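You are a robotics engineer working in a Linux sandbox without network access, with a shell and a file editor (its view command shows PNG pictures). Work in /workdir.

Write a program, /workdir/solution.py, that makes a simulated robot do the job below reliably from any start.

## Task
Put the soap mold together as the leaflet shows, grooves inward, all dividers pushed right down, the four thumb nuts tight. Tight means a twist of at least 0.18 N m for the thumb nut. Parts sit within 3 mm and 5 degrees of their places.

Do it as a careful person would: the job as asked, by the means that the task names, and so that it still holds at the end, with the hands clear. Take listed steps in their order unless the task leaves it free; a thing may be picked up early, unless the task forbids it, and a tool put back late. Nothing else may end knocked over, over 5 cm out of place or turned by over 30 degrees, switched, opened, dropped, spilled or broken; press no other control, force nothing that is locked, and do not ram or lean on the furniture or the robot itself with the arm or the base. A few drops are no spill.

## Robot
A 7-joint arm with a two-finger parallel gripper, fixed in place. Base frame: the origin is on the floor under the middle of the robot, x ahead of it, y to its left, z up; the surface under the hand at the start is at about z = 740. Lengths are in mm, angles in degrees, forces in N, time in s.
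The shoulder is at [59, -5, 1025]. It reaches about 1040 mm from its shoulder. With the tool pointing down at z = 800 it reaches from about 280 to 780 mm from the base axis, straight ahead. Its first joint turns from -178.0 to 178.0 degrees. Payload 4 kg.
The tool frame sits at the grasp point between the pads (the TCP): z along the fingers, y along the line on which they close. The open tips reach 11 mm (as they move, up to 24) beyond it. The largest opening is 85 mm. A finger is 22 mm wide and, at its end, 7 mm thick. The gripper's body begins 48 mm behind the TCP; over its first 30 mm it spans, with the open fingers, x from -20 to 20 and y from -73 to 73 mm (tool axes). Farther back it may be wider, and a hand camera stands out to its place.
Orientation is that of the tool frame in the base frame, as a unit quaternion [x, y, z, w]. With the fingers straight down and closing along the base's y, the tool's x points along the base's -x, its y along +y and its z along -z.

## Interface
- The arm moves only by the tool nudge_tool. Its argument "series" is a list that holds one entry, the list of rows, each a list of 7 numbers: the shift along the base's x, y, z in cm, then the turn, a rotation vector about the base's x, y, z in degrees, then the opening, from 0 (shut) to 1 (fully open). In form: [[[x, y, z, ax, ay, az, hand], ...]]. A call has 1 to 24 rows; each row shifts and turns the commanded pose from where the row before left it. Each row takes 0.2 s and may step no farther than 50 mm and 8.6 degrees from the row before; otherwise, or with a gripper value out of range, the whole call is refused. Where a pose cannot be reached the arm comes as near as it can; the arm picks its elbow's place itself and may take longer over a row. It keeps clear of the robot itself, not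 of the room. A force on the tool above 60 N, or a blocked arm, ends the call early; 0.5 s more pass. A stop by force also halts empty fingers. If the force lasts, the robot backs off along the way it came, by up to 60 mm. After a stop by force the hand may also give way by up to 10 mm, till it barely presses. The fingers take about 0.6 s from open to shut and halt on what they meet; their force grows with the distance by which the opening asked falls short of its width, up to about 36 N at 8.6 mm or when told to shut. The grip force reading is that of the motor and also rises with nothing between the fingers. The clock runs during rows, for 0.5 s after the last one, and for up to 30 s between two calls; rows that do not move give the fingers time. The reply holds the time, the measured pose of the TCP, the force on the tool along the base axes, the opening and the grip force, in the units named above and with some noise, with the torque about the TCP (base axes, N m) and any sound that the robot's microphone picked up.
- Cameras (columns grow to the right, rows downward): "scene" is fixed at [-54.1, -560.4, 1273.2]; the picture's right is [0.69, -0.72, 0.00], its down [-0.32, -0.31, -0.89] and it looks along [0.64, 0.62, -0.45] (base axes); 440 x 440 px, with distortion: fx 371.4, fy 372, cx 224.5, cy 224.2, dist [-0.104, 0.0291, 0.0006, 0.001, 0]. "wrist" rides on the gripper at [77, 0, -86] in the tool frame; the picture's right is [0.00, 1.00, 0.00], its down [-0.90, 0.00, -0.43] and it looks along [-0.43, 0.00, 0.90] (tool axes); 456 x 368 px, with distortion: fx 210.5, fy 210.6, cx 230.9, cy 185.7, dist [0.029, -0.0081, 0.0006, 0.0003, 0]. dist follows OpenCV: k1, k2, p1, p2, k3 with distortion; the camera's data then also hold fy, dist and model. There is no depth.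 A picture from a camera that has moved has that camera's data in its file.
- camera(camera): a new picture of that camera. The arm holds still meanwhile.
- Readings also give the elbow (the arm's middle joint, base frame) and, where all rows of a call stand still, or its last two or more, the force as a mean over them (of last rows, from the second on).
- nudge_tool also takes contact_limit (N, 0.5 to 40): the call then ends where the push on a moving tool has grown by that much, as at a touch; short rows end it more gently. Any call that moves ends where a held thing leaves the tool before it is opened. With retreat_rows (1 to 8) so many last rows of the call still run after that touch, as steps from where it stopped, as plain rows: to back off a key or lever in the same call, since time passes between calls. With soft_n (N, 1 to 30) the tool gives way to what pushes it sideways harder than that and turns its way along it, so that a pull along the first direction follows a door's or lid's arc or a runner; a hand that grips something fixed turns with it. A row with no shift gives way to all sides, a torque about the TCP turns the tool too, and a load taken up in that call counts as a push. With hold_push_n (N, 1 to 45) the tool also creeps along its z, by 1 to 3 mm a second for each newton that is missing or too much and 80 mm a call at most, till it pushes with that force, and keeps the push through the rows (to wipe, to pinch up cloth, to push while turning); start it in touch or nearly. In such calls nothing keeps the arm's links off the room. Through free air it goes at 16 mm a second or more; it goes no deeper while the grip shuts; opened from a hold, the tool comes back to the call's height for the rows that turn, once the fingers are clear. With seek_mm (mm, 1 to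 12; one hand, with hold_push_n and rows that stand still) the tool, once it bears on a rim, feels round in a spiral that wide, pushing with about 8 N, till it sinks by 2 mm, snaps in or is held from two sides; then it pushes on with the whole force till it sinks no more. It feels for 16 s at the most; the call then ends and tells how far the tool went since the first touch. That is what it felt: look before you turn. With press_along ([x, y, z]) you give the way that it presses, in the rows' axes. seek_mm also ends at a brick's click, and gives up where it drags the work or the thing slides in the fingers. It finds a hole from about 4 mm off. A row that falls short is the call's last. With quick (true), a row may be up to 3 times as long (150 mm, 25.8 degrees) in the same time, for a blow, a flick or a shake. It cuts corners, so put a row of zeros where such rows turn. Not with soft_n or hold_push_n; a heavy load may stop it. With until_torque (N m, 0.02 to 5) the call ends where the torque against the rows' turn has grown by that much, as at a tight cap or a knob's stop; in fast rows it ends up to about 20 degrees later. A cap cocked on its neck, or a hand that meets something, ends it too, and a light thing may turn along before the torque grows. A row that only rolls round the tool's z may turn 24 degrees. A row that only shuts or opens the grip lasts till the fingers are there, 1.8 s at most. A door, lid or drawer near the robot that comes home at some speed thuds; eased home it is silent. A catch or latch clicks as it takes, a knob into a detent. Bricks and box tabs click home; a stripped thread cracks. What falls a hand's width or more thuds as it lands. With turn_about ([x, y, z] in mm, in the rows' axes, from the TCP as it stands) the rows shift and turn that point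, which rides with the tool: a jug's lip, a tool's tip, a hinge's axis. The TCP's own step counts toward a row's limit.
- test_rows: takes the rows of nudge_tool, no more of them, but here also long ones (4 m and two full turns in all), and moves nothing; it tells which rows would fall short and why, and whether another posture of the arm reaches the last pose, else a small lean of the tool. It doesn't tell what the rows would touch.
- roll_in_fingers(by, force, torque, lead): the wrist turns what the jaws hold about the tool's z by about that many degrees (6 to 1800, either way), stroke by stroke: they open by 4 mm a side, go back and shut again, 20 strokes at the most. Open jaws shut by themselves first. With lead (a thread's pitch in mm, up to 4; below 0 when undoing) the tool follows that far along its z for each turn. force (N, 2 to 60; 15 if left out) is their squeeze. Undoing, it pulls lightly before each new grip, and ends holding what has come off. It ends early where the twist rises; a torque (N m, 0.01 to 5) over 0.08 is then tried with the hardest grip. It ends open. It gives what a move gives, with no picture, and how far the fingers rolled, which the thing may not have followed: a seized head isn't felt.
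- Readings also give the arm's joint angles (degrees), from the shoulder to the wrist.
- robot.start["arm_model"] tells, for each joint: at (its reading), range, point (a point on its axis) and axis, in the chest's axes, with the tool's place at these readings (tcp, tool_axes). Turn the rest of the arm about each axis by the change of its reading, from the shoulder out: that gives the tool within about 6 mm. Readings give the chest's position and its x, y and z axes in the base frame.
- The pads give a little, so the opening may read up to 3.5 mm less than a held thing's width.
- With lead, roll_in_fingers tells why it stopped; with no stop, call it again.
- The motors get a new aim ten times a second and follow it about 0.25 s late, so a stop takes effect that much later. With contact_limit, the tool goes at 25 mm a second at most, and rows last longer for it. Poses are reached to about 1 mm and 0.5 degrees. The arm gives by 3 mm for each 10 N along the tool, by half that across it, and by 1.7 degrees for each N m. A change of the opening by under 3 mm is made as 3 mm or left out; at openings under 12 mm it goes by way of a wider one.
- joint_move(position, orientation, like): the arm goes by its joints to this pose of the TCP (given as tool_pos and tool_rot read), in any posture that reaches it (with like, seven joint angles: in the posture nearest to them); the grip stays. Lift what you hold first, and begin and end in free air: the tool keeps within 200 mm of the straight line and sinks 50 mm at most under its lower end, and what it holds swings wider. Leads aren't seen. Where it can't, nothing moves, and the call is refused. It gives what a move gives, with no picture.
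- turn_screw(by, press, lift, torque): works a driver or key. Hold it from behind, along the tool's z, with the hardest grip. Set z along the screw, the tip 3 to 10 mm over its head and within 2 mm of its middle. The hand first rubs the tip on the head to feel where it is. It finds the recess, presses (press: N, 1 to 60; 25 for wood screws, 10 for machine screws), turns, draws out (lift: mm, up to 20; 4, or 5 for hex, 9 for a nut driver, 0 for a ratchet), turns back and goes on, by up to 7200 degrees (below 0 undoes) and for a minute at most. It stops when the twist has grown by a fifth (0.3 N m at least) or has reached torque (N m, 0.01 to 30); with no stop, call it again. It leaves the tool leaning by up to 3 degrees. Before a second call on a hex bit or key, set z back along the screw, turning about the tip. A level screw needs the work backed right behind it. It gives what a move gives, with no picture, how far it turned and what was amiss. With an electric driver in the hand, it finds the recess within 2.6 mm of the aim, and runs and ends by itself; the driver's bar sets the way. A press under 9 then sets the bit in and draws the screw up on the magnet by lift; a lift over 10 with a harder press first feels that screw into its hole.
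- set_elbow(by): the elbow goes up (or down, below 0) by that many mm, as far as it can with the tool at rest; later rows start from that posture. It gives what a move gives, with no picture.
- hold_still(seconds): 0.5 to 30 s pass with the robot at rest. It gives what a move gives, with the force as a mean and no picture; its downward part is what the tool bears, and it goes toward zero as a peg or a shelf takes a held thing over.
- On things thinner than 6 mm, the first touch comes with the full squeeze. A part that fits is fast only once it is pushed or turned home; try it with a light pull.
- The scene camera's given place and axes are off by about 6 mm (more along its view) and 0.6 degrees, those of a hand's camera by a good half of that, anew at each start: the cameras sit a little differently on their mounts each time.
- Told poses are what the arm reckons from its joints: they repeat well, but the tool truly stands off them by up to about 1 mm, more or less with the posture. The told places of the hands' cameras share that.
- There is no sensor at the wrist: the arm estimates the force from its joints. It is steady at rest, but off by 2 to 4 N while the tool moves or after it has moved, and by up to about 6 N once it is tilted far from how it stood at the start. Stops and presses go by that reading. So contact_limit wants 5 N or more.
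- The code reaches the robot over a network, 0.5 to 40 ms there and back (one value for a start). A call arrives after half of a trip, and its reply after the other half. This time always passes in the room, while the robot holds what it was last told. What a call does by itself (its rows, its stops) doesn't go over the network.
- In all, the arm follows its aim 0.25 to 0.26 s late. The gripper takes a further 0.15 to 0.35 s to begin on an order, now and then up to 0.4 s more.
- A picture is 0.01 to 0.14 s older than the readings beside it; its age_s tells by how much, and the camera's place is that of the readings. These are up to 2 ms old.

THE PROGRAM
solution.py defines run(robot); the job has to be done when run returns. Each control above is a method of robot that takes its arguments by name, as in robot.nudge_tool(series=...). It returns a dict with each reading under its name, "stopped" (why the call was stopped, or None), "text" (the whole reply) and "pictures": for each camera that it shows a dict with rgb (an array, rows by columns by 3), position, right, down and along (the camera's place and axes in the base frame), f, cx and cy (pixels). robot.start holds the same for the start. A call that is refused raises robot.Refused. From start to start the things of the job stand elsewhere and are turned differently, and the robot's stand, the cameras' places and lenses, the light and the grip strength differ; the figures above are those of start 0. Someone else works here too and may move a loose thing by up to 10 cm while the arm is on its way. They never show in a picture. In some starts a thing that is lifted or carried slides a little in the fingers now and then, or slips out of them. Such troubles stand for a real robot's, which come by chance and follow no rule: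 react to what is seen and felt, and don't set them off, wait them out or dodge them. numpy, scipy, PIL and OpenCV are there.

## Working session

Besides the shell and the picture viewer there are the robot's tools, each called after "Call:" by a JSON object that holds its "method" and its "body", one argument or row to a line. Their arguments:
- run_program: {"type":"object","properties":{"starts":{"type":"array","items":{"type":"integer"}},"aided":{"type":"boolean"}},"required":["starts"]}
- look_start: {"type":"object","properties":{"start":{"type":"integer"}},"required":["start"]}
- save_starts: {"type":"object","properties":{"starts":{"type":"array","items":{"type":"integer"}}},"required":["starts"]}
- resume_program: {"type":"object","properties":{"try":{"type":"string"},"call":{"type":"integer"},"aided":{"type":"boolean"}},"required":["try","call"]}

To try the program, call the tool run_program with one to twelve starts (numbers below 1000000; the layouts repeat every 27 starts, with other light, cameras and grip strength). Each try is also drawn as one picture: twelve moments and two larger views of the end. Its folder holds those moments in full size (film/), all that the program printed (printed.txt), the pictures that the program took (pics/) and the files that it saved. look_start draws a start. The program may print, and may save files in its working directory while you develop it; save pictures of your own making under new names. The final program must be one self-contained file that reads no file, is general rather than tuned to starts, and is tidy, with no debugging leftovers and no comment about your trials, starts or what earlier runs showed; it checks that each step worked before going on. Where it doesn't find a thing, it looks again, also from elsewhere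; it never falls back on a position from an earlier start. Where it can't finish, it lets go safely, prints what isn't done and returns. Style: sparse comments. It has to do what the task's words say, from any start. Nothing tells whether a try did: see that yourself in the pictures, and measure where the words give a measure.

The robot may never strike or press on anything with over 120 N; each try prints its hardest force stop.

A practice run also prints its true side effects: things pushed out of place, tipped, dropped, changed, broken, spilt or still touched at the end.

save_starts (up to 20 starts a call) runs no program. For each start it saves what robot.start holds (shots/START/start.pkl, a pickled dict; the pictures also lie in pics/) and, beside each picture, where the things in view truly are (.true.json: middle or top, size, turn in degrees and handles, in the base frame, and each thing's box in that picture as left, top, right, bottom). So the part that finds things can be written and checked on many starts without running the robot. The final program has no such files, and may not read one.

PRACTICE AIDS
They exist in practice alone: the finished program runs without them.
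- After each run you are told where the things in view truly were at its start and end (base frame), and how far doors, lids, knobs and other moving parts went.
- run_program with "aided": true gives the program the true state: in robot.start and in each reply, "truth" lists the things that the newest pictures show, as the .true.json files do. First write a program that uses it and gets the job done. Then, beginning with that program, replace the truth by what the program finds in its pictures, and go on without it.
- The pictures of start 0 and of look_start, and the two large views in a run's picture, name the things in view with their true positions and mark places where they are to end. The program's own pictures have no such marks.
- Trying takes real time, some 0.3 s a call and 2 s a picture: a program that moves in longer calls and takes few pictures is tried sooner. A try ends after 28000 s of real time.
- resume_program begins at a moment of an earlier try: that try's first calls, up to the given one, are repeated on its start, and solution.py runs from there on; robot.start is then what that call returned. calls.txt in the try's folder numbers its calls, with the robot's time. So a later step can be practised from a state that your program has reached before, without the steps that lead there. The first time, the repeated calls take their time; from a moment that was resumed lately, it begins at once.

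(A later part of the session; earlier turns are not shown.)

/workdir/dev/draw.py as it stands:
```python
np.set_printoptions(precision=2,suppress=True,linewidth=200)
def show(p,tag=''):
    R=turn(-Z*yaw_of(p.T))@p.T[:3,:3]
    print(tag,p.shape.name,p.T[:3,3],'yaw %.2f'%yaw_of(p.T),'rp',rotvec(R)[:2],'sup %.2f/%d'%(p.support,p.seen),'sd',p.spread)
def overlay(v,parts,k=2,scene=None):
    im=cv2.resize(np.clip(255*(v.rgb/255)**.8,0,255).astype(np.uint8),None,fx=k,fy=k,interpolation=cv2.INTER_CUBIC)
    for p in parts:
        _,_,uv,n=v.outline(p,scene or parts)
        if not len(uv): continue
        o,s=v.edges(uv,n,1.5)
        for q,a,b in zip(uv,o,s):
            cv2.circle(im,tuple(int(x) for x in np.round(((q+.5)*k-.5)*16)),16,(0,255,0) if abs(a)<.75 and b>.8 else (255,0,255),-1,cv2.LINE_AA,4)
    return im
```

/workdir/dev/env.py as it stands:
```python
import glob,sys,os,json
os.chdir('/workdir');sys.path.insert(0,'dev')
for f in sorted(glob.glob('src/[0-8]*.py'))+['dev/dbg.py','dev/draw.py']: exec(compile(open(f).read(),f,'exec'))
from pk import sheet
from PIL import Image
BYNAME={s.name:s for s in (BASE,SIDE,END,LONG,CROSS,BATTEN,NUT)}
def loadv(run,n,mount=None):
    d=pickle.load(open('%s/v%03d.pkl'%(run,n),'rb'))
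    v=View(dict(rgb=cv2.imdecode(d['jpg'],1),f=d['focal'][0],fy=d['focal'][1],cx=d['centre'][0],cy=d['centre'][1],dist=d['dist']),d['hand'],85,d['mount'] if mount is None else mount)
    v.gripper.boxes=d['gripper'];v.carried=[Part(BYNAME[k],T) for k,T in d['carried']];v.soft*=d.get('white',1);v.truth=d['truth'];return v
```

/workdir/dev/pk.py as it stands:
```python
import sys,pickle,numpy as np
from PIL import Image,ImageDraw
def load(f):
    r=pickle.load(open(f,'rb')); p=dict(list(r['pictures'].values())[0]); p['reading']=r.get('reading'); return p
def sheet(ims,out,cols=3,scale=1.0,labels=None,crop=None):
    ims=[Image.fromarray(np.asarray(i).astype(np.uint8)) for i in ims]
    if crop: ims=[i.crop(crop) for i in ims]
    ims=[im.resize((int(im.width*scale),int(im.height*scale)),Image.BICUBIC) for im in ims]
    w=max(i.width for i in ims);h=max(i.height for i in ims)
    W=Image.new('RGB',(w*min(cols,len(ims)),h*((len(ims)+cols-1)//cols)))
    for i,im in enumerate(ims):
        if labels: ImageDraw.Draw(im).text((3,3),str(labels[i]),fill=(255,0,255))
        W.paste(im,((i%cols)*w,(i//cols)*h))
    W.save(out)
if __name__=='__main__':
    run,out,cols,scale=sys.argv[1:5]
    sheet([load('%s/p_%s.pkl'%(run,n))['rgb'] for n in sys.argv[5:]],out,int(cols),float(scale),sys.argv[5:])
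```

```bash
cd /workdir && awk '$1>=690' runs/017_start14/log.txt | cut -c1-230 | grep -v "      view" | head -90
```

```text
 690    TEXT joints allow a turn about the tool's z of: [220.0, -280.0]
 690    TEXT taken
 690   near nut [462.7 248.1 749.1] yaw 0.00 rp [0. 0.] sup 0.95/87 | true d [0.7 0.1 0.6] yaw -157 tilt 0
 690   level nut [462.8 247.8 749.1] yaw 0.00 rp [0. 0.] sup 0.98/88 | true d [ 0.8 -0.2  0.6] yaw -157 tilt 0 0.3
 694    TEXT joints allow a turn about the tool's z of: [200.0, -260.0]
 694    TEXT taken
 694   above nut [462.7 246.8 749.3] yaw 0.01 rp [0. 0.] sup 0.93/62 | true d [ 0.7 -1.2  0.8] yaw -157 tilt 0
 694   found nut [462.7 246.8 749.3] yaw -0.00 rp [-0.  0.] sup 0.96/150 | true d [ 0.7 -1.2  0.8] yaw -157 tilt 0
 695    TEXT joints allow a turn about the tool's z of: [200.0, -260.0]
 697    TEXT joints allow a turn about the tool's z of: [200.0, -260.0]
 699    TEXT joints allow a turn about the tool's z of: [200.0, -260.0]
 699   gripped [462.5 247.1 775. ] err [-0.17  0.25  0.12] [ 0.01 -0.23 -0.34] F [-0.8, -1.6, -0.9] [0.36, -0.06, 0.15] w 26.0 28.4 
 700    TEXT joints allow a turn about the tool's z of: [200.0, -260.0]
 703    TEXT joints allow a turn about the tool's z of: [220.0, -220.0]
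 703    TEXT taken
 703    true {'name': 'thumb nut', 'centre': [549.0, 175.0, 856.0], 'size': [28.0, 28.0, 15.0], 'yaw': -136.0, 'tilt': 0, 'foot_top_z': [848.0, 864.0]} mine [549.17 174.65 856.44]
 703   stayed mold [599.9  45.2 749.1] yaw -89.60 rp [0. 0.] sup 0.73/484 | true d [-1.1 -0.8  0.1] yaw -90 tilt 0 moved [ 0.23 -0.55  0.02  0.03  0.03 -0.04]
 704    TEXT joints allow a turn about the tool's z of: [220.0, -220.0]
 706    TEXT joints allow a turn about the tool's z of: [220.0, -220.0]
 706    TEXT stopped in row 8: the force on the tool changed by as much as was asked; the commanded pose now lies on the row's line, as far along as the tool got
 707    TEXT joints allow a turn about the tool's z of: [220.0, -220.0]
 707    settle [-0.19 -0.43 -0.09  0.04 -0.01  0.19] slid 0.2 F [-3.7 -2.2 11.4]
 708    TEXT joints allow a turn about the tool's z of: [220.0, -220.0]
 708    TEXT joints allow a turn about the tool's z of: [220.0, -220.0]
 710    TEXT joints allow a turn about the tool's z of: [230.0, -230.0]
 711    TEXT joints allow a turn about the tool's z of: [230.0, -230.0]
 711     feel nut [0 0] level 10.9 F [ 1.8  0.9 -0.8]
 713    TEXT joints allow a turn about the tool's z of: [230.0, -230.0]
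 713     thread level 6.0 F [-0.9  0.4  5.9]
 763   roll 720 720.0 None [507.8 174.2 852.6] 179.47574341306597
 764    TEXT joints allow a turn about the tool's z of: [50.0, -360.0]
 822   roll 720 720.0 None [506.8 174.2 851.7] 178.29439949519247
 823    TEXT joints allow a turn about the tool's z of: [50.0, -360.0]
 882   roll 720 720.0 None [508.  175.  849.6] 177.787992967818
 882    TEXT joints allow a turn about the tool's z of: [50.0, -360.0]
 895    STOP the twist at the wrist rose to the torque asked for
 895   roll 720 17.0 the twist at the wrist rose to the torque asked for [508.1 174.8 849.8] 160.74948833241461
 895   screwed -0.1 True
 896    TEXT joints allow a turn about the tool's z of: [30.0, -360.0]
 899    TEXT out of reach, approached as far as the arm can: row 9 (row 9: joint 6, 7 at its end (1 is at the shoulder); short by 3.0 mm and 7.0 degrees)
 899    TEXT joints allow a turn about the tool's z of: [0.0, -360.0]
 899    SHORT [   6.9   -45.4     0.1    27.97   -8.32 -107.93] houlder); short by 3.0 mm and 7.0 degrees)
joints allow a turn about the tool's z of: [0.0, -360.0]
chest position: [-0.0, -0.1, 1024.7]
chest axes: [[1.0, 0.0, 0.0], [0.0, 1.0, 0.0], [0.0, 0.0, 1.0]]
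 899 RETRY the arm was stopped on its way
 899 === seat 12 nut call 497
 900    TEXT joints allow a turn about the tool's z of: [0.0, -360.0]
 901    TEXT joints allow a turn about the tool's z of: [0.0, -360.0]
 901    TEXT out of reach, approached as far as the arm can: row 1 (row 1: joint 6, 7 at its end (1 is at the shoulder); short by 1.0 mm and 3.0 degrees)
 901    TEXT joints allow a turn about the tool's z of: [0.0, -360.0]
 901    SHORT [   8.5   -54.6   -35.2    37.1    -6.35 -129.7 ] houlder); short by 1.0 mm and 3.0 degrees)
joints allow a turn about the tool's z of: [0.0, -360.0]
chest position: [-0.0, -0.1, 1024.7]
chest axes: [[1.0, 0.0, 0.0], [0.0, 1.0, 0.0], [0.0, 0.0, 1.0]]
 901 RETRY the arm was stopped on its way
 901 === seat 12 nut call 500
 902    TEXT joints allow a turn about the tool's z of: [0.0, -360.0]
 903    TEXT joints allow a turn about the tool's z of: [0.0, -360.0]
 904    TEXT out of reach, approached as far as the arm can: row 1 (row 1: joint 6, 7 at its end (1 is at the shoulder); short by 1.0 mm and 3.0 degrees)
 904    TEXT joints allow a turn about the tool's z of: [0.0, -360.0]
 904    SHORT [   9.6   -54.    -35.1    37.1    -6.34 -129.69] houlder); short by 1.0 mm and 3.0 degrees)
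joints allow a turn about the tool's z of: [0.0, -360.0]
chest position: [-0.0, -0.1, 1024.7]
chest axes: [[1.0, 0.0, 0.0], [0.0, 1.0, 0.0], [0.0, 0.0, 1.0]]
 904 RETRY the arm was stopped on its way
 904 === seat 12 nut call 503
 904    TEXT joints allow a turn about the tool's z of: [0.0, -360.0]
 905    TEXT joints allow a turn about the tool's z of: [0.0, -360.0]
 906    TEXT out of reach, approached as far as the arm can: row 1 (row 1: joint 6, 7 at its end (1 is at the shoulder); short by 1.0 mm and 3.0 degrees)
 906    TEXT joints allow a turn about the tool's z of: [0.0, -360.0]
 906    SHORT [  10.1   -53.4   -35.1    37.1    -6.34 -129.69] houlder); short by 1.0 mm and 3.0 degrees)
joints allow a turn about the tool's z of: [0.0, -360.0]
chest position: [-0.0, -0.1, 1024.7]
chest axes: [[1.0, 0.0, 0.0], [0.0, 1.0, 0.0], [0.0, 0.0, 1.0]]
 906 RETRY the arm was stopped on its way
 906 === seat 12 nut call 506
 906    TEXT joints allow a turn about the tool's z of: [0.0, -360.0]
 907    TEXT joints allow a turn about the tool's z of: [0.0, -360.0]
 908    TEXT out of reach, approached as far as the arm can: row 1 (row 1: joint 6, 7 at its end (1 is at the shoulder); short by 1.0 mm and 3.0 degrees)
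 908    TEXT joints allow a turn about the tool's z of: [0.0, -360.0]
 908    SHORT [  10.2   -53.4   -36.2    36.97   -6.49 -129.14] houlder); short by 1.0 mm and 3.0 degrees)
joints allow a turn about the tool's z of: [0.0, -360.0]
chest position: [-0.0, -0.1, 1024.7]
chest axes: [[1.0, 0.0, 0.0], [0.0, 1.0, 0.0], [0.0, 0.0, 1.0]]
 908 RETRY the arm was stopped on its way
 908 === seat 12 nut call 509
 909    TEXT joints allow a turn about the tool's z of: [0.0, -360.0]
 909    TEXT joints allow a turn about the tool's z of: [0.0, -360.0]
 910    TEXT out of reach, approached as far as the arm can: row 1 (row 1: joint 6, 7 at its end (1 is at the shoulder); short by 1.0 mm and 3.0 degrees)
```

```bash
cd /workdir && python3 - <<'E'
import pickle
s=pickle.load(open('shots/14/start.pkl','rb'))
print({k:v for k,v in s.items() if k not in('pictures','text','arm_model')})
m=s['arm_model']
for j in m['joints'] if 'joints' in m else m: print(j)
E
grep -h "joint angles" runs/016_*/log.txt
```

```text
{'stopped': None, 'time_s': 0.0, 'tool_pos': [441.4, -127.5, 1048.5], 'tool_rot': [0.0, 1.0, 0.0, 0.0], 'contact_force': [0.0, 0.0, 0.0], 'ft_torque': [0.0, 0.0, 0.0], 'grip_width': 85.3, 'gripper_force': 0.0, 'joint angles': [4.8, 14.0, 30.3, 91.4, -7.2, 76.5, -153.6], 'elbow': [165.2, 3.1, 1432.1], 'chest position': [-0.0, -0.1, 1024.7], 'chest axes': [[1.0, -0.0002, 0.0], [0.0002, 1.0, 0.0], [0.0, 0.0, 1.0]]}
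at
range
point
axis
slides
tcp
tool_axes
joint angles: [1.3, 27.5, 8.5, 111.9, -5.9, 40.9, 4.1]
joint angles: [1.2, 27.5, 8.4, 112.0, -5.9, 40.9, 3.7]
joint angles: [16.1, 29.2, 29.7, 113.0, -20.8, 43.0, -69.2]
joint angles: [16.5, 29.1, 30.0, 113.2, -20.7, 42.7, -69.0]
joint angles: [11.4, 44.3, 24.1, 81.2, -19.7, 58.7, -74.6]
joint angles: [12.1, 44.2, 25.1, 81.6, -20.4, 58.5, -73.9]
joint angles: [12.7, 44.3, 26.1, 81.7, -21.1, 58.6, -73.8]
joint angles: [13.2, 44.3, 26.8, 82.0, -21.7, 58.4, -73.5]
joint angles: [-4.7, 33.1, 9.1, 101.0, -7.1, 46.4, 4.9]
joint angles: [9.3, 35.1, 30.2, 102.1, -22.5, 48.8, -69.4]
joint angles: [9.3, 35.0, 30.4, 102.1, -22.8, 49.1, -69.0]
joint angles: [9.5, 34.9, 30.3, 102.3, -22.5, 48.6, -68.8]
joint angles: [-1.2, 32.3, 4.6, 102.1, -3.3, 45.8, 3.6]
joint angles: [-1.4, 32.4, 4.6, 102.0, -3.6, 45.7, 3.0]
joint angles: [15.1, 34.5, 29.0, 102.8, -21.5, 48.4, -70.2]
joint angles: [15.1, 34.1, 28.8, 103.2, -21.7, 48.3, -69.8]
```

```bash
cd /workdir && for s in 7 19; do echo "== $s"; grep -vE "TEXT (taken|joints)|      view" runs/017_start$s/log.txt | grep -B14 -A3 "missed the batten" | cut -c1-250; done
```

```text
== 7
 636   near batten [601.8 668.1 743.6] yaw 150.00 rp [7.1 4.3] sup 0.66/271 | true d [-0.2  0.9 -2.5] yaw 60 tilt 5
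 636     cand batten [605.  667.4 741.3] yaw 150.36 rp [4.7 2.8] sup 0.69/250 | true d [ 3.  -0.1 -4.7] yaw 60 tilt 5
 636     cand batten [635.5 649.8 744.1] yaw 150.37 rp [2.2 3.1] sup 0.41/301 | true d [ 33.3 -17.9  -1.9] yaw 60 tilt 5
 636     cand batten [584.1 679.1 741.3] yaw 150.28 rp [2.1 3. ] sup 0.52/260 | true d [-18.   11.3  -4.7] yaw 60 tilt 5
 636     cand batten [658.  637.  745.5] yaw 150.33 rp [2.3 3. ] sup 0.40/310 | true d [ 55.9 -30.7  -0.5] yaw 60 tilt 5
 636     cand batten [555.9 694.9 741.2] yaw 149.74 rp [1.9 3.2] sup 0.44/240 | true d [-46.2  27.2  -4.8] yaw 60 tilt 5
 636   level batten [602.7 667.7 745.1] yaw 150.41 rp [5.8 2.9] sup 0.79/271 | true d [ 0.7  0.3 -0.9] yaw 60 tilt 5 6
 636   plan [  16.34   13.71   23.64  -60.1   -21.88 -128.89] 78.84403972319764 40 True
 639   above batten [602.2 667.1 745.1] yaw 150.55 rp [5.8 2.9] sup 0.87/69 | true d [ 0.2 -0.4 -0.9] yaw 60 tilt 5
 639   found batten [602.5 667.4 744.6] yaw 150.41 rp [3.6 3.2] sup 0.81/396 | true d [ 0.4 -0.1 -1.4] yaw 60 tilt 5
 644    STOP stopped in row 1: the force on the tool passed its limit at 60 N (the readings are from after the stop); the commanded pose is now the measured one
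 644    TEXT stops so far: 1, the hardest at 60 N
 644    TEXT stopped in row 1: the force on the tool passed its limit at 60 N (the readings are from after the stop); the commanded pose is now the measured one
 644   gripped [580.1 667.7 774.3] err [-0.98  2.11  6.18] [ 0.33 -0.58  0.01] F [2.3, 0.5, 3.9] [-0.18, 0.6, 0.23] w 0.0 28.6 stopped in row 1: the force on the tool passed its limit at 60 N (the readings are from after the stop); the commanded pose
 644 RETRY the fingers missed the batten
 644 === seat 9 batten call 456
 645    TEXT stops so far: 1, the hardest at 60 N
 647    TEXT stops so far: 1, the hardest at 60 N
== 19
 565     feel 6.0 1 -5.0 [2.6 0. ] lag [-1.04  0.01] F [1.3 1.  2.3]
 567     step 1.0 lag [-0.75 -0.07] F [1.3 1.1 2.4]
 569     sink (0, 0) level -0.5 lag [3.71 3.3 ] F [-1.8  2.5  7.7]
 570     press level -0.6 lag [9.9 9.9] F [-5.   0.4 18.7]
 577   track mold [598.7  97.4 749.1] yaw -89.90 rp [-0.  -0.1] sup 0.69/2723 | true d [-1.2  1.5  0.1] yaw -90 tilt 0 moved [-0.6  -0.54  0.06 -0.03 -0.09  0.16]
 577    base base [598.9  97.3 749.1] yaw -89.92 rp [-0. -0.] sup 0.70/285 | true d [-1.1  1.3  0.1] yaw -90 tilt 0
 577    high -0.2/0.84 0.5/0.27 0.6/0.76 -1.3/0.85 1.9/0.83 -0.6/0.91 -0.3/0.87 -0.2/0.87 -0.4/0.84 0.2/0.66
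 577 === seat 10 batten call 407
 584   near batten [ 555.  -401.8  746.1] yaw 41.36 rp [ 2.3 -2.4] sup 0.89/300 | true d [-0.  1.  1.] yaw 132 tilt 4
 584   level batten [ 555.3 -401.8  745.6] yaw 41.38 rp [ 2.9 -2. ] sup 0.93/300 | true d [0.3 0.8 0.6] yaw 132 tilt 4 6
 584   plan [ 0.    0.   22.84  0.    0.    0.  ] 50.0 0 False
 588   above batten [ 555.6 -401.6  745.7] yaw 41.48 rp [ 2.9 -2.2] sup 0.89/136 | true d [0.6 1.1 0.7] yaw 132 tilt 4
 588   found batten [ 555.6 -401.6  745.7] yaw 41.45 rp [ 2.8 -2.2] sup 0.92/436 | true d [0.6 1.1 0.7] yaw 132 tilt 4
 593   gripped [ 556.8 -404.1  773.9] err [ 1.15 -1.06  5.38] [-0.52 -0.04 -0.39] F [1.3, -1.7, 9.5] [0.0, -0.17, 0.13] w 0.0 22.9 
 593 RETRY the fingers missed the batten
 593 === seat 10 batten call 416
 594    SHORT [-1.    1.1  -5.8   0.56 -0.07  0.38] 76.4, 57.0]
elbow: [262.0, -344.0, 1158.1]
```

```bash
cd /workdir && cat dev/vw.py dev/crop.py; awk '$1>=577 && $1<=640' runs/017_start19/log.txt | grep -vE "TEXT (taken|joints)" | cut -c1-170 | head -50; awk '$1>=625 && $1<=720' runs/017_start7/log.txt | grep -E "view|RETRY|gripped|near|found" | cut -c1-170
```

```text
import sys,pickle,cv2,glob
sys.path.insert(0,'/workdir/dev')
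from pk import sheet
# vw.py cols scale run:n,n,n ...
ims=[];lab=[]
for a in sys.argv[3:]:
    r,ns=a.split(':');r=glob.glob('/workdir/runs/*'+r)[0]
    for n in ns.split(','): ims.append(cv2.imdecode(pickle.load(open('%s/v%03d.pkl'%(r,int(n)),'rb'))['jpg'],1));lab.append(r.split('/')[-1]+' '+n)
sheet(ims,'/workdir/v/a.png',int(sys.argv[1]),float(sys.argv[2]),lab)
# crop.py run:n,n x,y,z half zoom : crops around a world point
exec(open('/workdir/dev/env.py').read())
ims=[];lab=[]
half,zoom=int(sys.argv[1]),float(sys.argv[2])
for a in sys.argv[3:]:
    r,ns,p=a.split(':');r=glob.glob('runs/*'+r)[0];p=np.array(p.split(','),float)
    for n in ns.split(','):
        v=loadv(r,int(n));uv=v.project(p[None])[0][0].astype(int)
        im=cv2.copyMakeBorder(v.rgb,200,200,200,200,cv2.BORDER_CONSTANT)[uv[1]+200-half:uv[1]+200+half,uv[0]+200-half:uv[0]+200+half]
        im=(255*(im/255)**0.6).astype(np.uint8)
        ims.append(cv2.resize(im,None,fx=zoom,fy=zoom,interpolation=cv2.INTER_CUBIC));lab.append(r[-7:]+' '+n)
sheet(ims,'v/a.png',min(len(ims),4),1,lab)
 577       view 72 call 407
 577   track mold [598.7  97.4 749.1] yaw -89.90 rp [-0.  -0.1] sup 0.69/2723 | true d [-1.2  1.5  0.1] yaw -90 tilt 0 moved [-0.6  -0.54  0.06 -0.03 -0.09  0.16]
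 577    base base [598.9  97.3 749.1] yaw -89.92 rp [-0. -0.] sup 0.70/285 | true d [-1.1  1.3  0.1] yaw -90 tilt 0
 577    high -0.2/0.84 0.5/0.27 0.6/0.76 -1.3/0.85 1.9/0.83 -0.6/0.91 -0.3/0.87 -0.2/0.87 -0.4/0.84 0.2/0.66
 577 === seat 10 batten call 407
 582       view 73 call 409
 584       view 74 call 411
 584   near batten [ 555.  -401.8  746.1] yaw 41.36 rp [ 2.3 -2.4] sup 0.89/300 | true d [-0.  1.  1.] yaw 132 tilt 4
 584   level batten [ 555.3 -401.8  745.6] yaw 41.38 rp [ 2.9 -2. ] sup 0.93/300 | true d [0.3 0.8 0.6] yaw 132 tilt 4 6
 584   plan [ 0.    0.   22.84  0.    0.    0.  ] 50.0 0 False
 588       view 75 call 413
 588   above batten [ 555.6 -401.6  745.7] yaw 41.48 rp [ 2.9 -2.2] sup 0.89/136 | true d [0.6 1.1 0.7] yaw 132 tilt 4
 588   found batten [ 555.6 -401.6  745.7] yaw 41.45 rp [ 2.8 -2.2] sup 0.92/436 | true d [0.6 1.1 0.7] yaw 132 tilt 4
 593   gripped [ 556.8 -404.1  773.9] err [ 1.15 -1.06  5.38] [-0.52 -0.04 -0.39] F [1.3, -1.7, 9.5] [0.0, -0.17, 0.13] w 0.0 22.9 
 593 RETRY the fingers missed the batten
 593 === seat 10 batten call 416
 594    SHORT [-1.    1.1  -5.8   0.56 -0.07  0.38] 76.4, 57.0]
 597    SHORT [ 1.2  -1.8   5.4  -0.34  0.24  0.01] 90.4, 61.2]
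 600       view 76 call 420
 602       view 77 call 422
 602   track mold [599.   97.4 749.1] yaw -89.94 rp [-0.  -0.1] sup 0.68/2712 | true d [-1.   1.4  0.1] yaw -90 tilt 0 moved [-0.06  0.15  0.04 -0.01 -0.09 -0.02]
 602    base base [599.3  97.2 749.1] yaw -89.90 rp [-0. -0.] sup 0.72/263 | true d [-0.7  1.2  0.1] yaw -90 tilt 0
 602    high 0.0/0.88 -1.3/0.28 0.6/0.74 -1.3/0.86 2.2/0.79 1.3/0.83 -0.4/0.83 -0.3/0.89 -0.5/0.88 0.7/0.68
 607       view 78 call 424
 608       view 79 call 426
 608   near batten [ 554.4 -400.8  744.2] yaw 42.19 rp [11.3 -2.7] sup 0.16/300 | true d [54.9 28.3  4.1] yaw 124 tilt 0
 608     cand batten [ 499.8 -430.3  741.4] yaw 34.27 rp [ 0.9 -0.1] sup 0.98/213 | true d [-0.2 -0.4  1.4] yaw 124 tilt 0
 608     cand batten [ 535.8 -404.8  743.1] yaw 34.17 rp [5.7 0.5] sup 0.48/318 | true d [36.1 24.9  3.1] yaw 124 tilt 0
 608     cand batten [ 564.7 -385.1  742.8] yaw 34.19 rp [6.  0.7] sup 0.33/295 | true d [65.1 44.5  2.8] yaw 124 tilt 0
 608     cand batten [ 502.3 -260.1  745.4] yaw 86.92 rp [-1.4 -1. ] sup 0.29/182 | true d [  2.2 169.9   5.4] yaw 124 tilt 0
 608     cand batten [ 583.5 -372.3  742.4] yaw 34.15 rp [5.8 0.9] sup 0.32/296 | true d [83.8 57.3  2.4] yaw 124 tilt 0
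 610       view 80 call 428
 612       view 81 call 430
 612   near batten [ 500.  -430.   740.6] yaw 34.19 rp [2.  0.2] sup 0.96/218 | true d [ 0.1 -0.1  0.6] yaw 124 tilt 0
 612   level batten [ 500.1 -429.9  740.7] yaw 34.14 rp [1.3 0.4] sup 0.96/218 | true d [ 0.2 -0.   0.7] yaw 124 tilt 0 6
 612   plan [ 0.    0.   22.84  0.    0.    0.  ] 50.0 0 False
 616       view 82 call 432
 616   above batten [ 500.3 -429.4  740.8] yaw 34.28 rp [1.3 0.3] sup 0.89/136 | true d [0.3 0.5 0.8] yaw 124 tilt 0
 616   found batten [ 500.2 -429.6  741. ] yaw 34.24 rp [0.7 0.2] sup 0.93/354 | true d [0.3 0.4 1. ] yaw 124 tilt 0
 621   gripped [ 500.4 -430.5  763.6] err [-0.07 -0.74 -0.26] [0.26 0.13 0.2 ] F [0.2, 1.6, 2.2] [-0.21, -0.01, 0.26] w 34.0 30.8 
 627       view 83 call 438
 627    true {'name': 'clamp batten', 'centre': [598.0, 32.0, 838.0], 'size': [34.0, 204.0, 10.0], 'yaw': 90.0, 'tilt': 1, 'foot_top_z': [832.0, 843.0]} mine [599.2   31.
 627   stayed mold [599.3  96.9 749.1] yaw -89.67 rp [-0.  0.] sup 0.49/495 | true d [-0.7  0.9  0.1] yaw -90 tilt 0 moved [ 0.23  0.04  0.02 -0.    0.    0.23]
 630    TEXT stopped in row 7: the force on the tool changed by as much as was asked; the commanded pose now lies on the row's line, as far along as the tool got
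 631    settle [-0.31  0.34 -0.34 -0.34  0.08 -0.36] slid 0.1 F [-1.2  1.2 11.5]
 638     feel 25.0 0 -3.3 [0. 0.] lag [1.69 0.31] F [4.  1.6 1.4]
 640     feel 25.0 0 -3.3 [-1.3  0. ] lag [1.48 0.52] F [-1.   1.2  2.3]
 628       view 90 call 445
 630       view 91 call 447
 634       view 92 call 449
 636       view 93 call 451
 636   near batten [601.8 668.1 743.6] yaw 150.00 rp [7.1 4.3] sup 0.66/271 | true d [-0.2  0.9 -2.5] yaw 60 tilt 5
 639       view 94 call 453
 639   found batten [602.5 667.4 744.6] yaw 150.41 rp [3.6 3.2] sup 0.81/396 | true d [ 0.4 -0.1 -1.4] yaw 60 tilt 5
 644   gripped [580.1 667.7 774.3] err [-0.98  2.11  6.18] [ 0.33 -0.58  0.01] F [2.3, 0.5, 3.9] [-0.18, 0.6, 0.23] w 0.0 28.6 stopped in row 1: the force on the tool pas
 644 RETRY the fingers missed the batten
 651       view 95 call 460
 653       view 96 call 462
 658       view 97 call 464
 660       view 98 call 466
 660   near batten [603.1 666.7 744.7] yaw 150.80 rp [4.3 2. ] sup 0.18/266 | true d [-5.9 -9.9  4.7] yaw 76 tilt 0
 663       view 99 call 468
 663   found batten [608.4 676.4 739.7] yaw 166.23 rp [-0.9  1.2] sup 0.79/407 | true d [-0.7 -0.7 -0.3] yaw 76 tilt 0
 668 RETRY a part slipped out of the fingers
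 674       view 100 call 475
 676       view 101 call 477
 682       view 102 call 479
 684       view 103 call 481
 684   near batten [609.3 676.1 740. ] yaw 166.35 rp [ 0.4 -0.1] sup 0.33/284 | true d [-6.7  3.2 -0. ] yaw 90 tilt 0
 687       view 104 call 483
 687   found batten [616.  672.7 740.4] yaw 0.30 rp [-0.  0.] sup 0.90/428 | true d [ 0.  -0.3  0.4] yaw 90 tilt 0
 693   gripped [539.7 672.4 763.6] err [-0.01  0.13 -0.45] [ 0.02 -0.07 -0.05] F [2.5, 1.0, 4.0] [-0.25, 0.63, 0.12] w 34.0 39.3 
 698       view 105 call 489
```

```bash
cd /workdir && for f in runs/01[3-7]_*/log.txt; do grep -n "STOP.*left the tool" $f | cut -d: -f1 | while read n; do echo "== $f"; head -$((n+3)) $f | grep -vE "TEXT (taken|joints|stopped)|      view" | tail -5 | cut -c1-190; done; done
```

```text
== runs/014_start7/log.txt
 622   found cross divider [ 615.1 -118.5  749. ] yaw 0.07 rp [0. 0.] sup 0.88/359 | true d [ 0.1 -0.5  0.5] yaw 0 tilt 0
 627   gripped [ 614.3 -118.7  785.2] err [-0.79 -0.2   0.04] [ 0.09 -0.01  0.04] F [-0.9, 1.5, 0.1] [0.0, 0.01, 0.03] w 4.0 35.1 
 630    STOP stopped in row 8: the held thing left the tool; the commanded pose is now the measured one
 630 RETRY the arm was stopped on its way
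 632 TROUBLE the cross divider slipped out of the fingers
== runs/017_start16/log.txt
1300   above nut [536.1 487.4 749.3] yaw -0.00 rp [0. 0.] sup 0.94/66 | true d [0.1 0.4 0.8] yaw -170 tilt 0
1300   found nut [536.  487.4 749.2] yaw -0.00 rp [ 0. -0.] sup 0.95/154 | true d [0.  0.4 0.7] yaw -170 tilt 0
1305   gripped [536.2 486.9 774.6] err [ 0.16 -0.47 -0.09] [-0.    0.23 -0.11] F [0.3, -0.6, 0.7] [0.07, -0.15, 0.12] w 27.6 43.9 
1308    STOP stopped in row 9: the held thing left the tool; the commanded pose is now the measured one
1308    TEXT heard: thud
== runs/017_start18/log.txt
 430   above cross divider [ 564.9 -129.2  748.6] yaw -0.51 rp [ 0. -0.] sup 0.91/79 | true d [-0.1  0.8  0.1] yaw 0 tilt 0
 430   found cross divider [ 565.7 -129.2  748.3] yaw -0.49 rp [ 0.1 -0. ] sup 0.88/350 | true d [ 0.7  0.8 -0.2] yaw 0 tilt 0
 435   gripped [ 565.8 -129.4  784.2] err [ 0.08 -0.14 -0.24] [-0.28 -0.11  0.03] F [0.1, -1.2, -0.3] [-0.26, 0.18, 0.07] w 4.0 20.3 
 436    STOP stopped in row 4: the held thing left the tool; the commanded pose is now the measured one
 436 RETRY a part slipped out of the fingers
== runs/017_start20/log.txt
 529   above cross divider [ 666.5 -168.4  749.1] yaw -0.14 rp [0.3 0.1] sup 0.92/154 | true d [ 1.5 -0.5  0.6] yaw 0 tilt 0
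 529   found cross divider [ 666.5 -168.6  748.7] yaw -0.17 rp [0. 0.] sup 0.89/413 | true d [ 1.5 -0.6  0.2] yaw 0 tilt 0
 534   gripped [ 665.6 -168.9  784.2] err [-0.94 -0.3  -0.63] [-0.   -0.13 -0.29] F [-1.5, 1.3, 0.2] [-0.18, -0.18, 0.08] w 4.0 37.4 
 535    STOP stopped in row 4: the held thing left the tool; the commanded pose is now the measured one
 535 RETRY a part slipped out of the fingers
== runs/017_start7/log.txt
 213   above side [615.2 450.2 748.5] yaw 0.07 rp [ 0.  -0.1] sup 0.81/131 | true d [ 0.2 -0.8  0. ] yaw 0 tilt 0
 213   found side [615.  450.2 748.5] yaw 0.07 rp [ 0. -0.] sup 0.78/421 | true d [ 0.  -0.8 -0. ] yaw 0 tilt 0
 218   gripped [648.6 449.8 785. ] err [-0.01 -0.44 -0.66] [0.2  0.25 0.18] F [1.0, 0.1, 1.0] [0.13, 0.21, 0.09] w 20.0 39.8 
 219    STOP stopped in row 4: the held thing left the tool; the commanded pose is now the measured one
 219 RETRY a part slipped out of the fingers
== runs/017_start7/log.txt
 663   found batten [608.4 676.4 739.7] yaw 166.23 rp [-0.9  1.2] sup 0.79/407 | true d [-0.7 -0.7 -0.3] yaw 76 tilt 0
 663    TEXT stops so far: 1, the hardest at 60 N
 666    TEXT stops so far: 1, the hardest at 60 N
 668    STOP stopped in row 1: the held thing left the tool; the commanded pose is now the measured one
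 668    TEXT stops so far: 1, the hardest at 60 N
```

```bash
cd /workdir && python3 - <<'E'
import pickle
s=pickle.load(open('shots/14/start.pkl','rb'))
m=s['arm_model'];print(m['at'],m['range'])
E
grep -h "allow a turn" runs/017_start*/log.txt | sed 's/.*of: //' | sort | uniq -c | sort -k1nr | awk '{print $2,$3}' | tr -d '[],' | awk '{print $1-$2}' | sort -n | uniq -c | paste -sd' '; cat dev/env.py dev/sub.py; ls runs/017_start14/pics | tail -3; cat runs/017_start14/pics/$(ls runs/017_start14/pics | grep json | tail -1) | head -c 900
```

```text
[4.84, 14.05, 30.34, 91.42, -7.24, 76.53, -153.57] [[-175.0, 175.0], [-126.0, 126.0], [-175.0, 175.0], [2.0, 145.0], [-175.0, 175.0], [-117.0, 117.0], [-175.0, 175.0]]
      6 340      11 350      17 360      18 370      14 380      17 390      16 400      15 410      15 420      14 430      14 440      16 450      13 460      12 470       8 480       8 490       7 500       7 510       4 520       4 530       3 540       1 550       2 560       2 570       2 580       3 600       3 610       3 620       1 660       1 680
import glob,sys,os,json
os.chdir('/workdir');sys.path.insert(0,'dev')
for f in sorted(glob.glob('src/[0-8]*.py'))+['dev/dbg.py','dev/draw.py']: exec(compile(open(f).read(),f,'exec'))
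from pk import sheet
from PIL import Image
BYNAME={s.name:s for s in (BASE,SIDE,END,LONG,CROSS,BATTEN,NUT)}
def loadv(run,n,mount=None):
    d=pickle.load(open('%s/v%03d.pkl'%(run,n),'rb'))
    v=View(dict(rgb=cv2.imdecode(d['jpg'],1),f=d['focal'][0],fy=d['focal'][1],cx=d['centre'][0],cy=d['centre'][1],dist=d['dist']),d['hand'],85,d['mount'] if mount is None else mount)
    v.gripper.boxes=d['gripper'];v.carried=[Part(BYNAME[k],T) for k,T in d['carried']];v.soft*=d.get('white',1);v.truth=d['truth'];return v
def sub(a,b,f='50_job'):
    f='/workdir/src/%s.py'%f
    s=open(f).read(); assert s.count(a)==1,(f,s.count(a),a); open(f,'w').write(s.replace(a,b,1))
def between(a,b,new,f='50_job'):
    f='/workdir/src/%s.py'%f
    s=open(f).read(); i=s.index(a); j=s.index(b,i) if b else len(s); open(f,'w').write(s[:i]+new+s[j:])
522_wrist.png
529_wrist.json
529_wrist.png
{"position": [621.5, 201.8, 959.2], "right": [0.3533, -0.9356, 0.0012], "down": [-0.8454, -0.3186, 0.4289], "along": [-0.4009, -0.1525, -0.9033], "f": 210.5, "cx": 230.9, "cy": 185.7, "fy": 210.6, "dist": [0.029, -0.0081, 0.0006, 0.0003, 0], "model": "radial", "age_s": 0.03}
```

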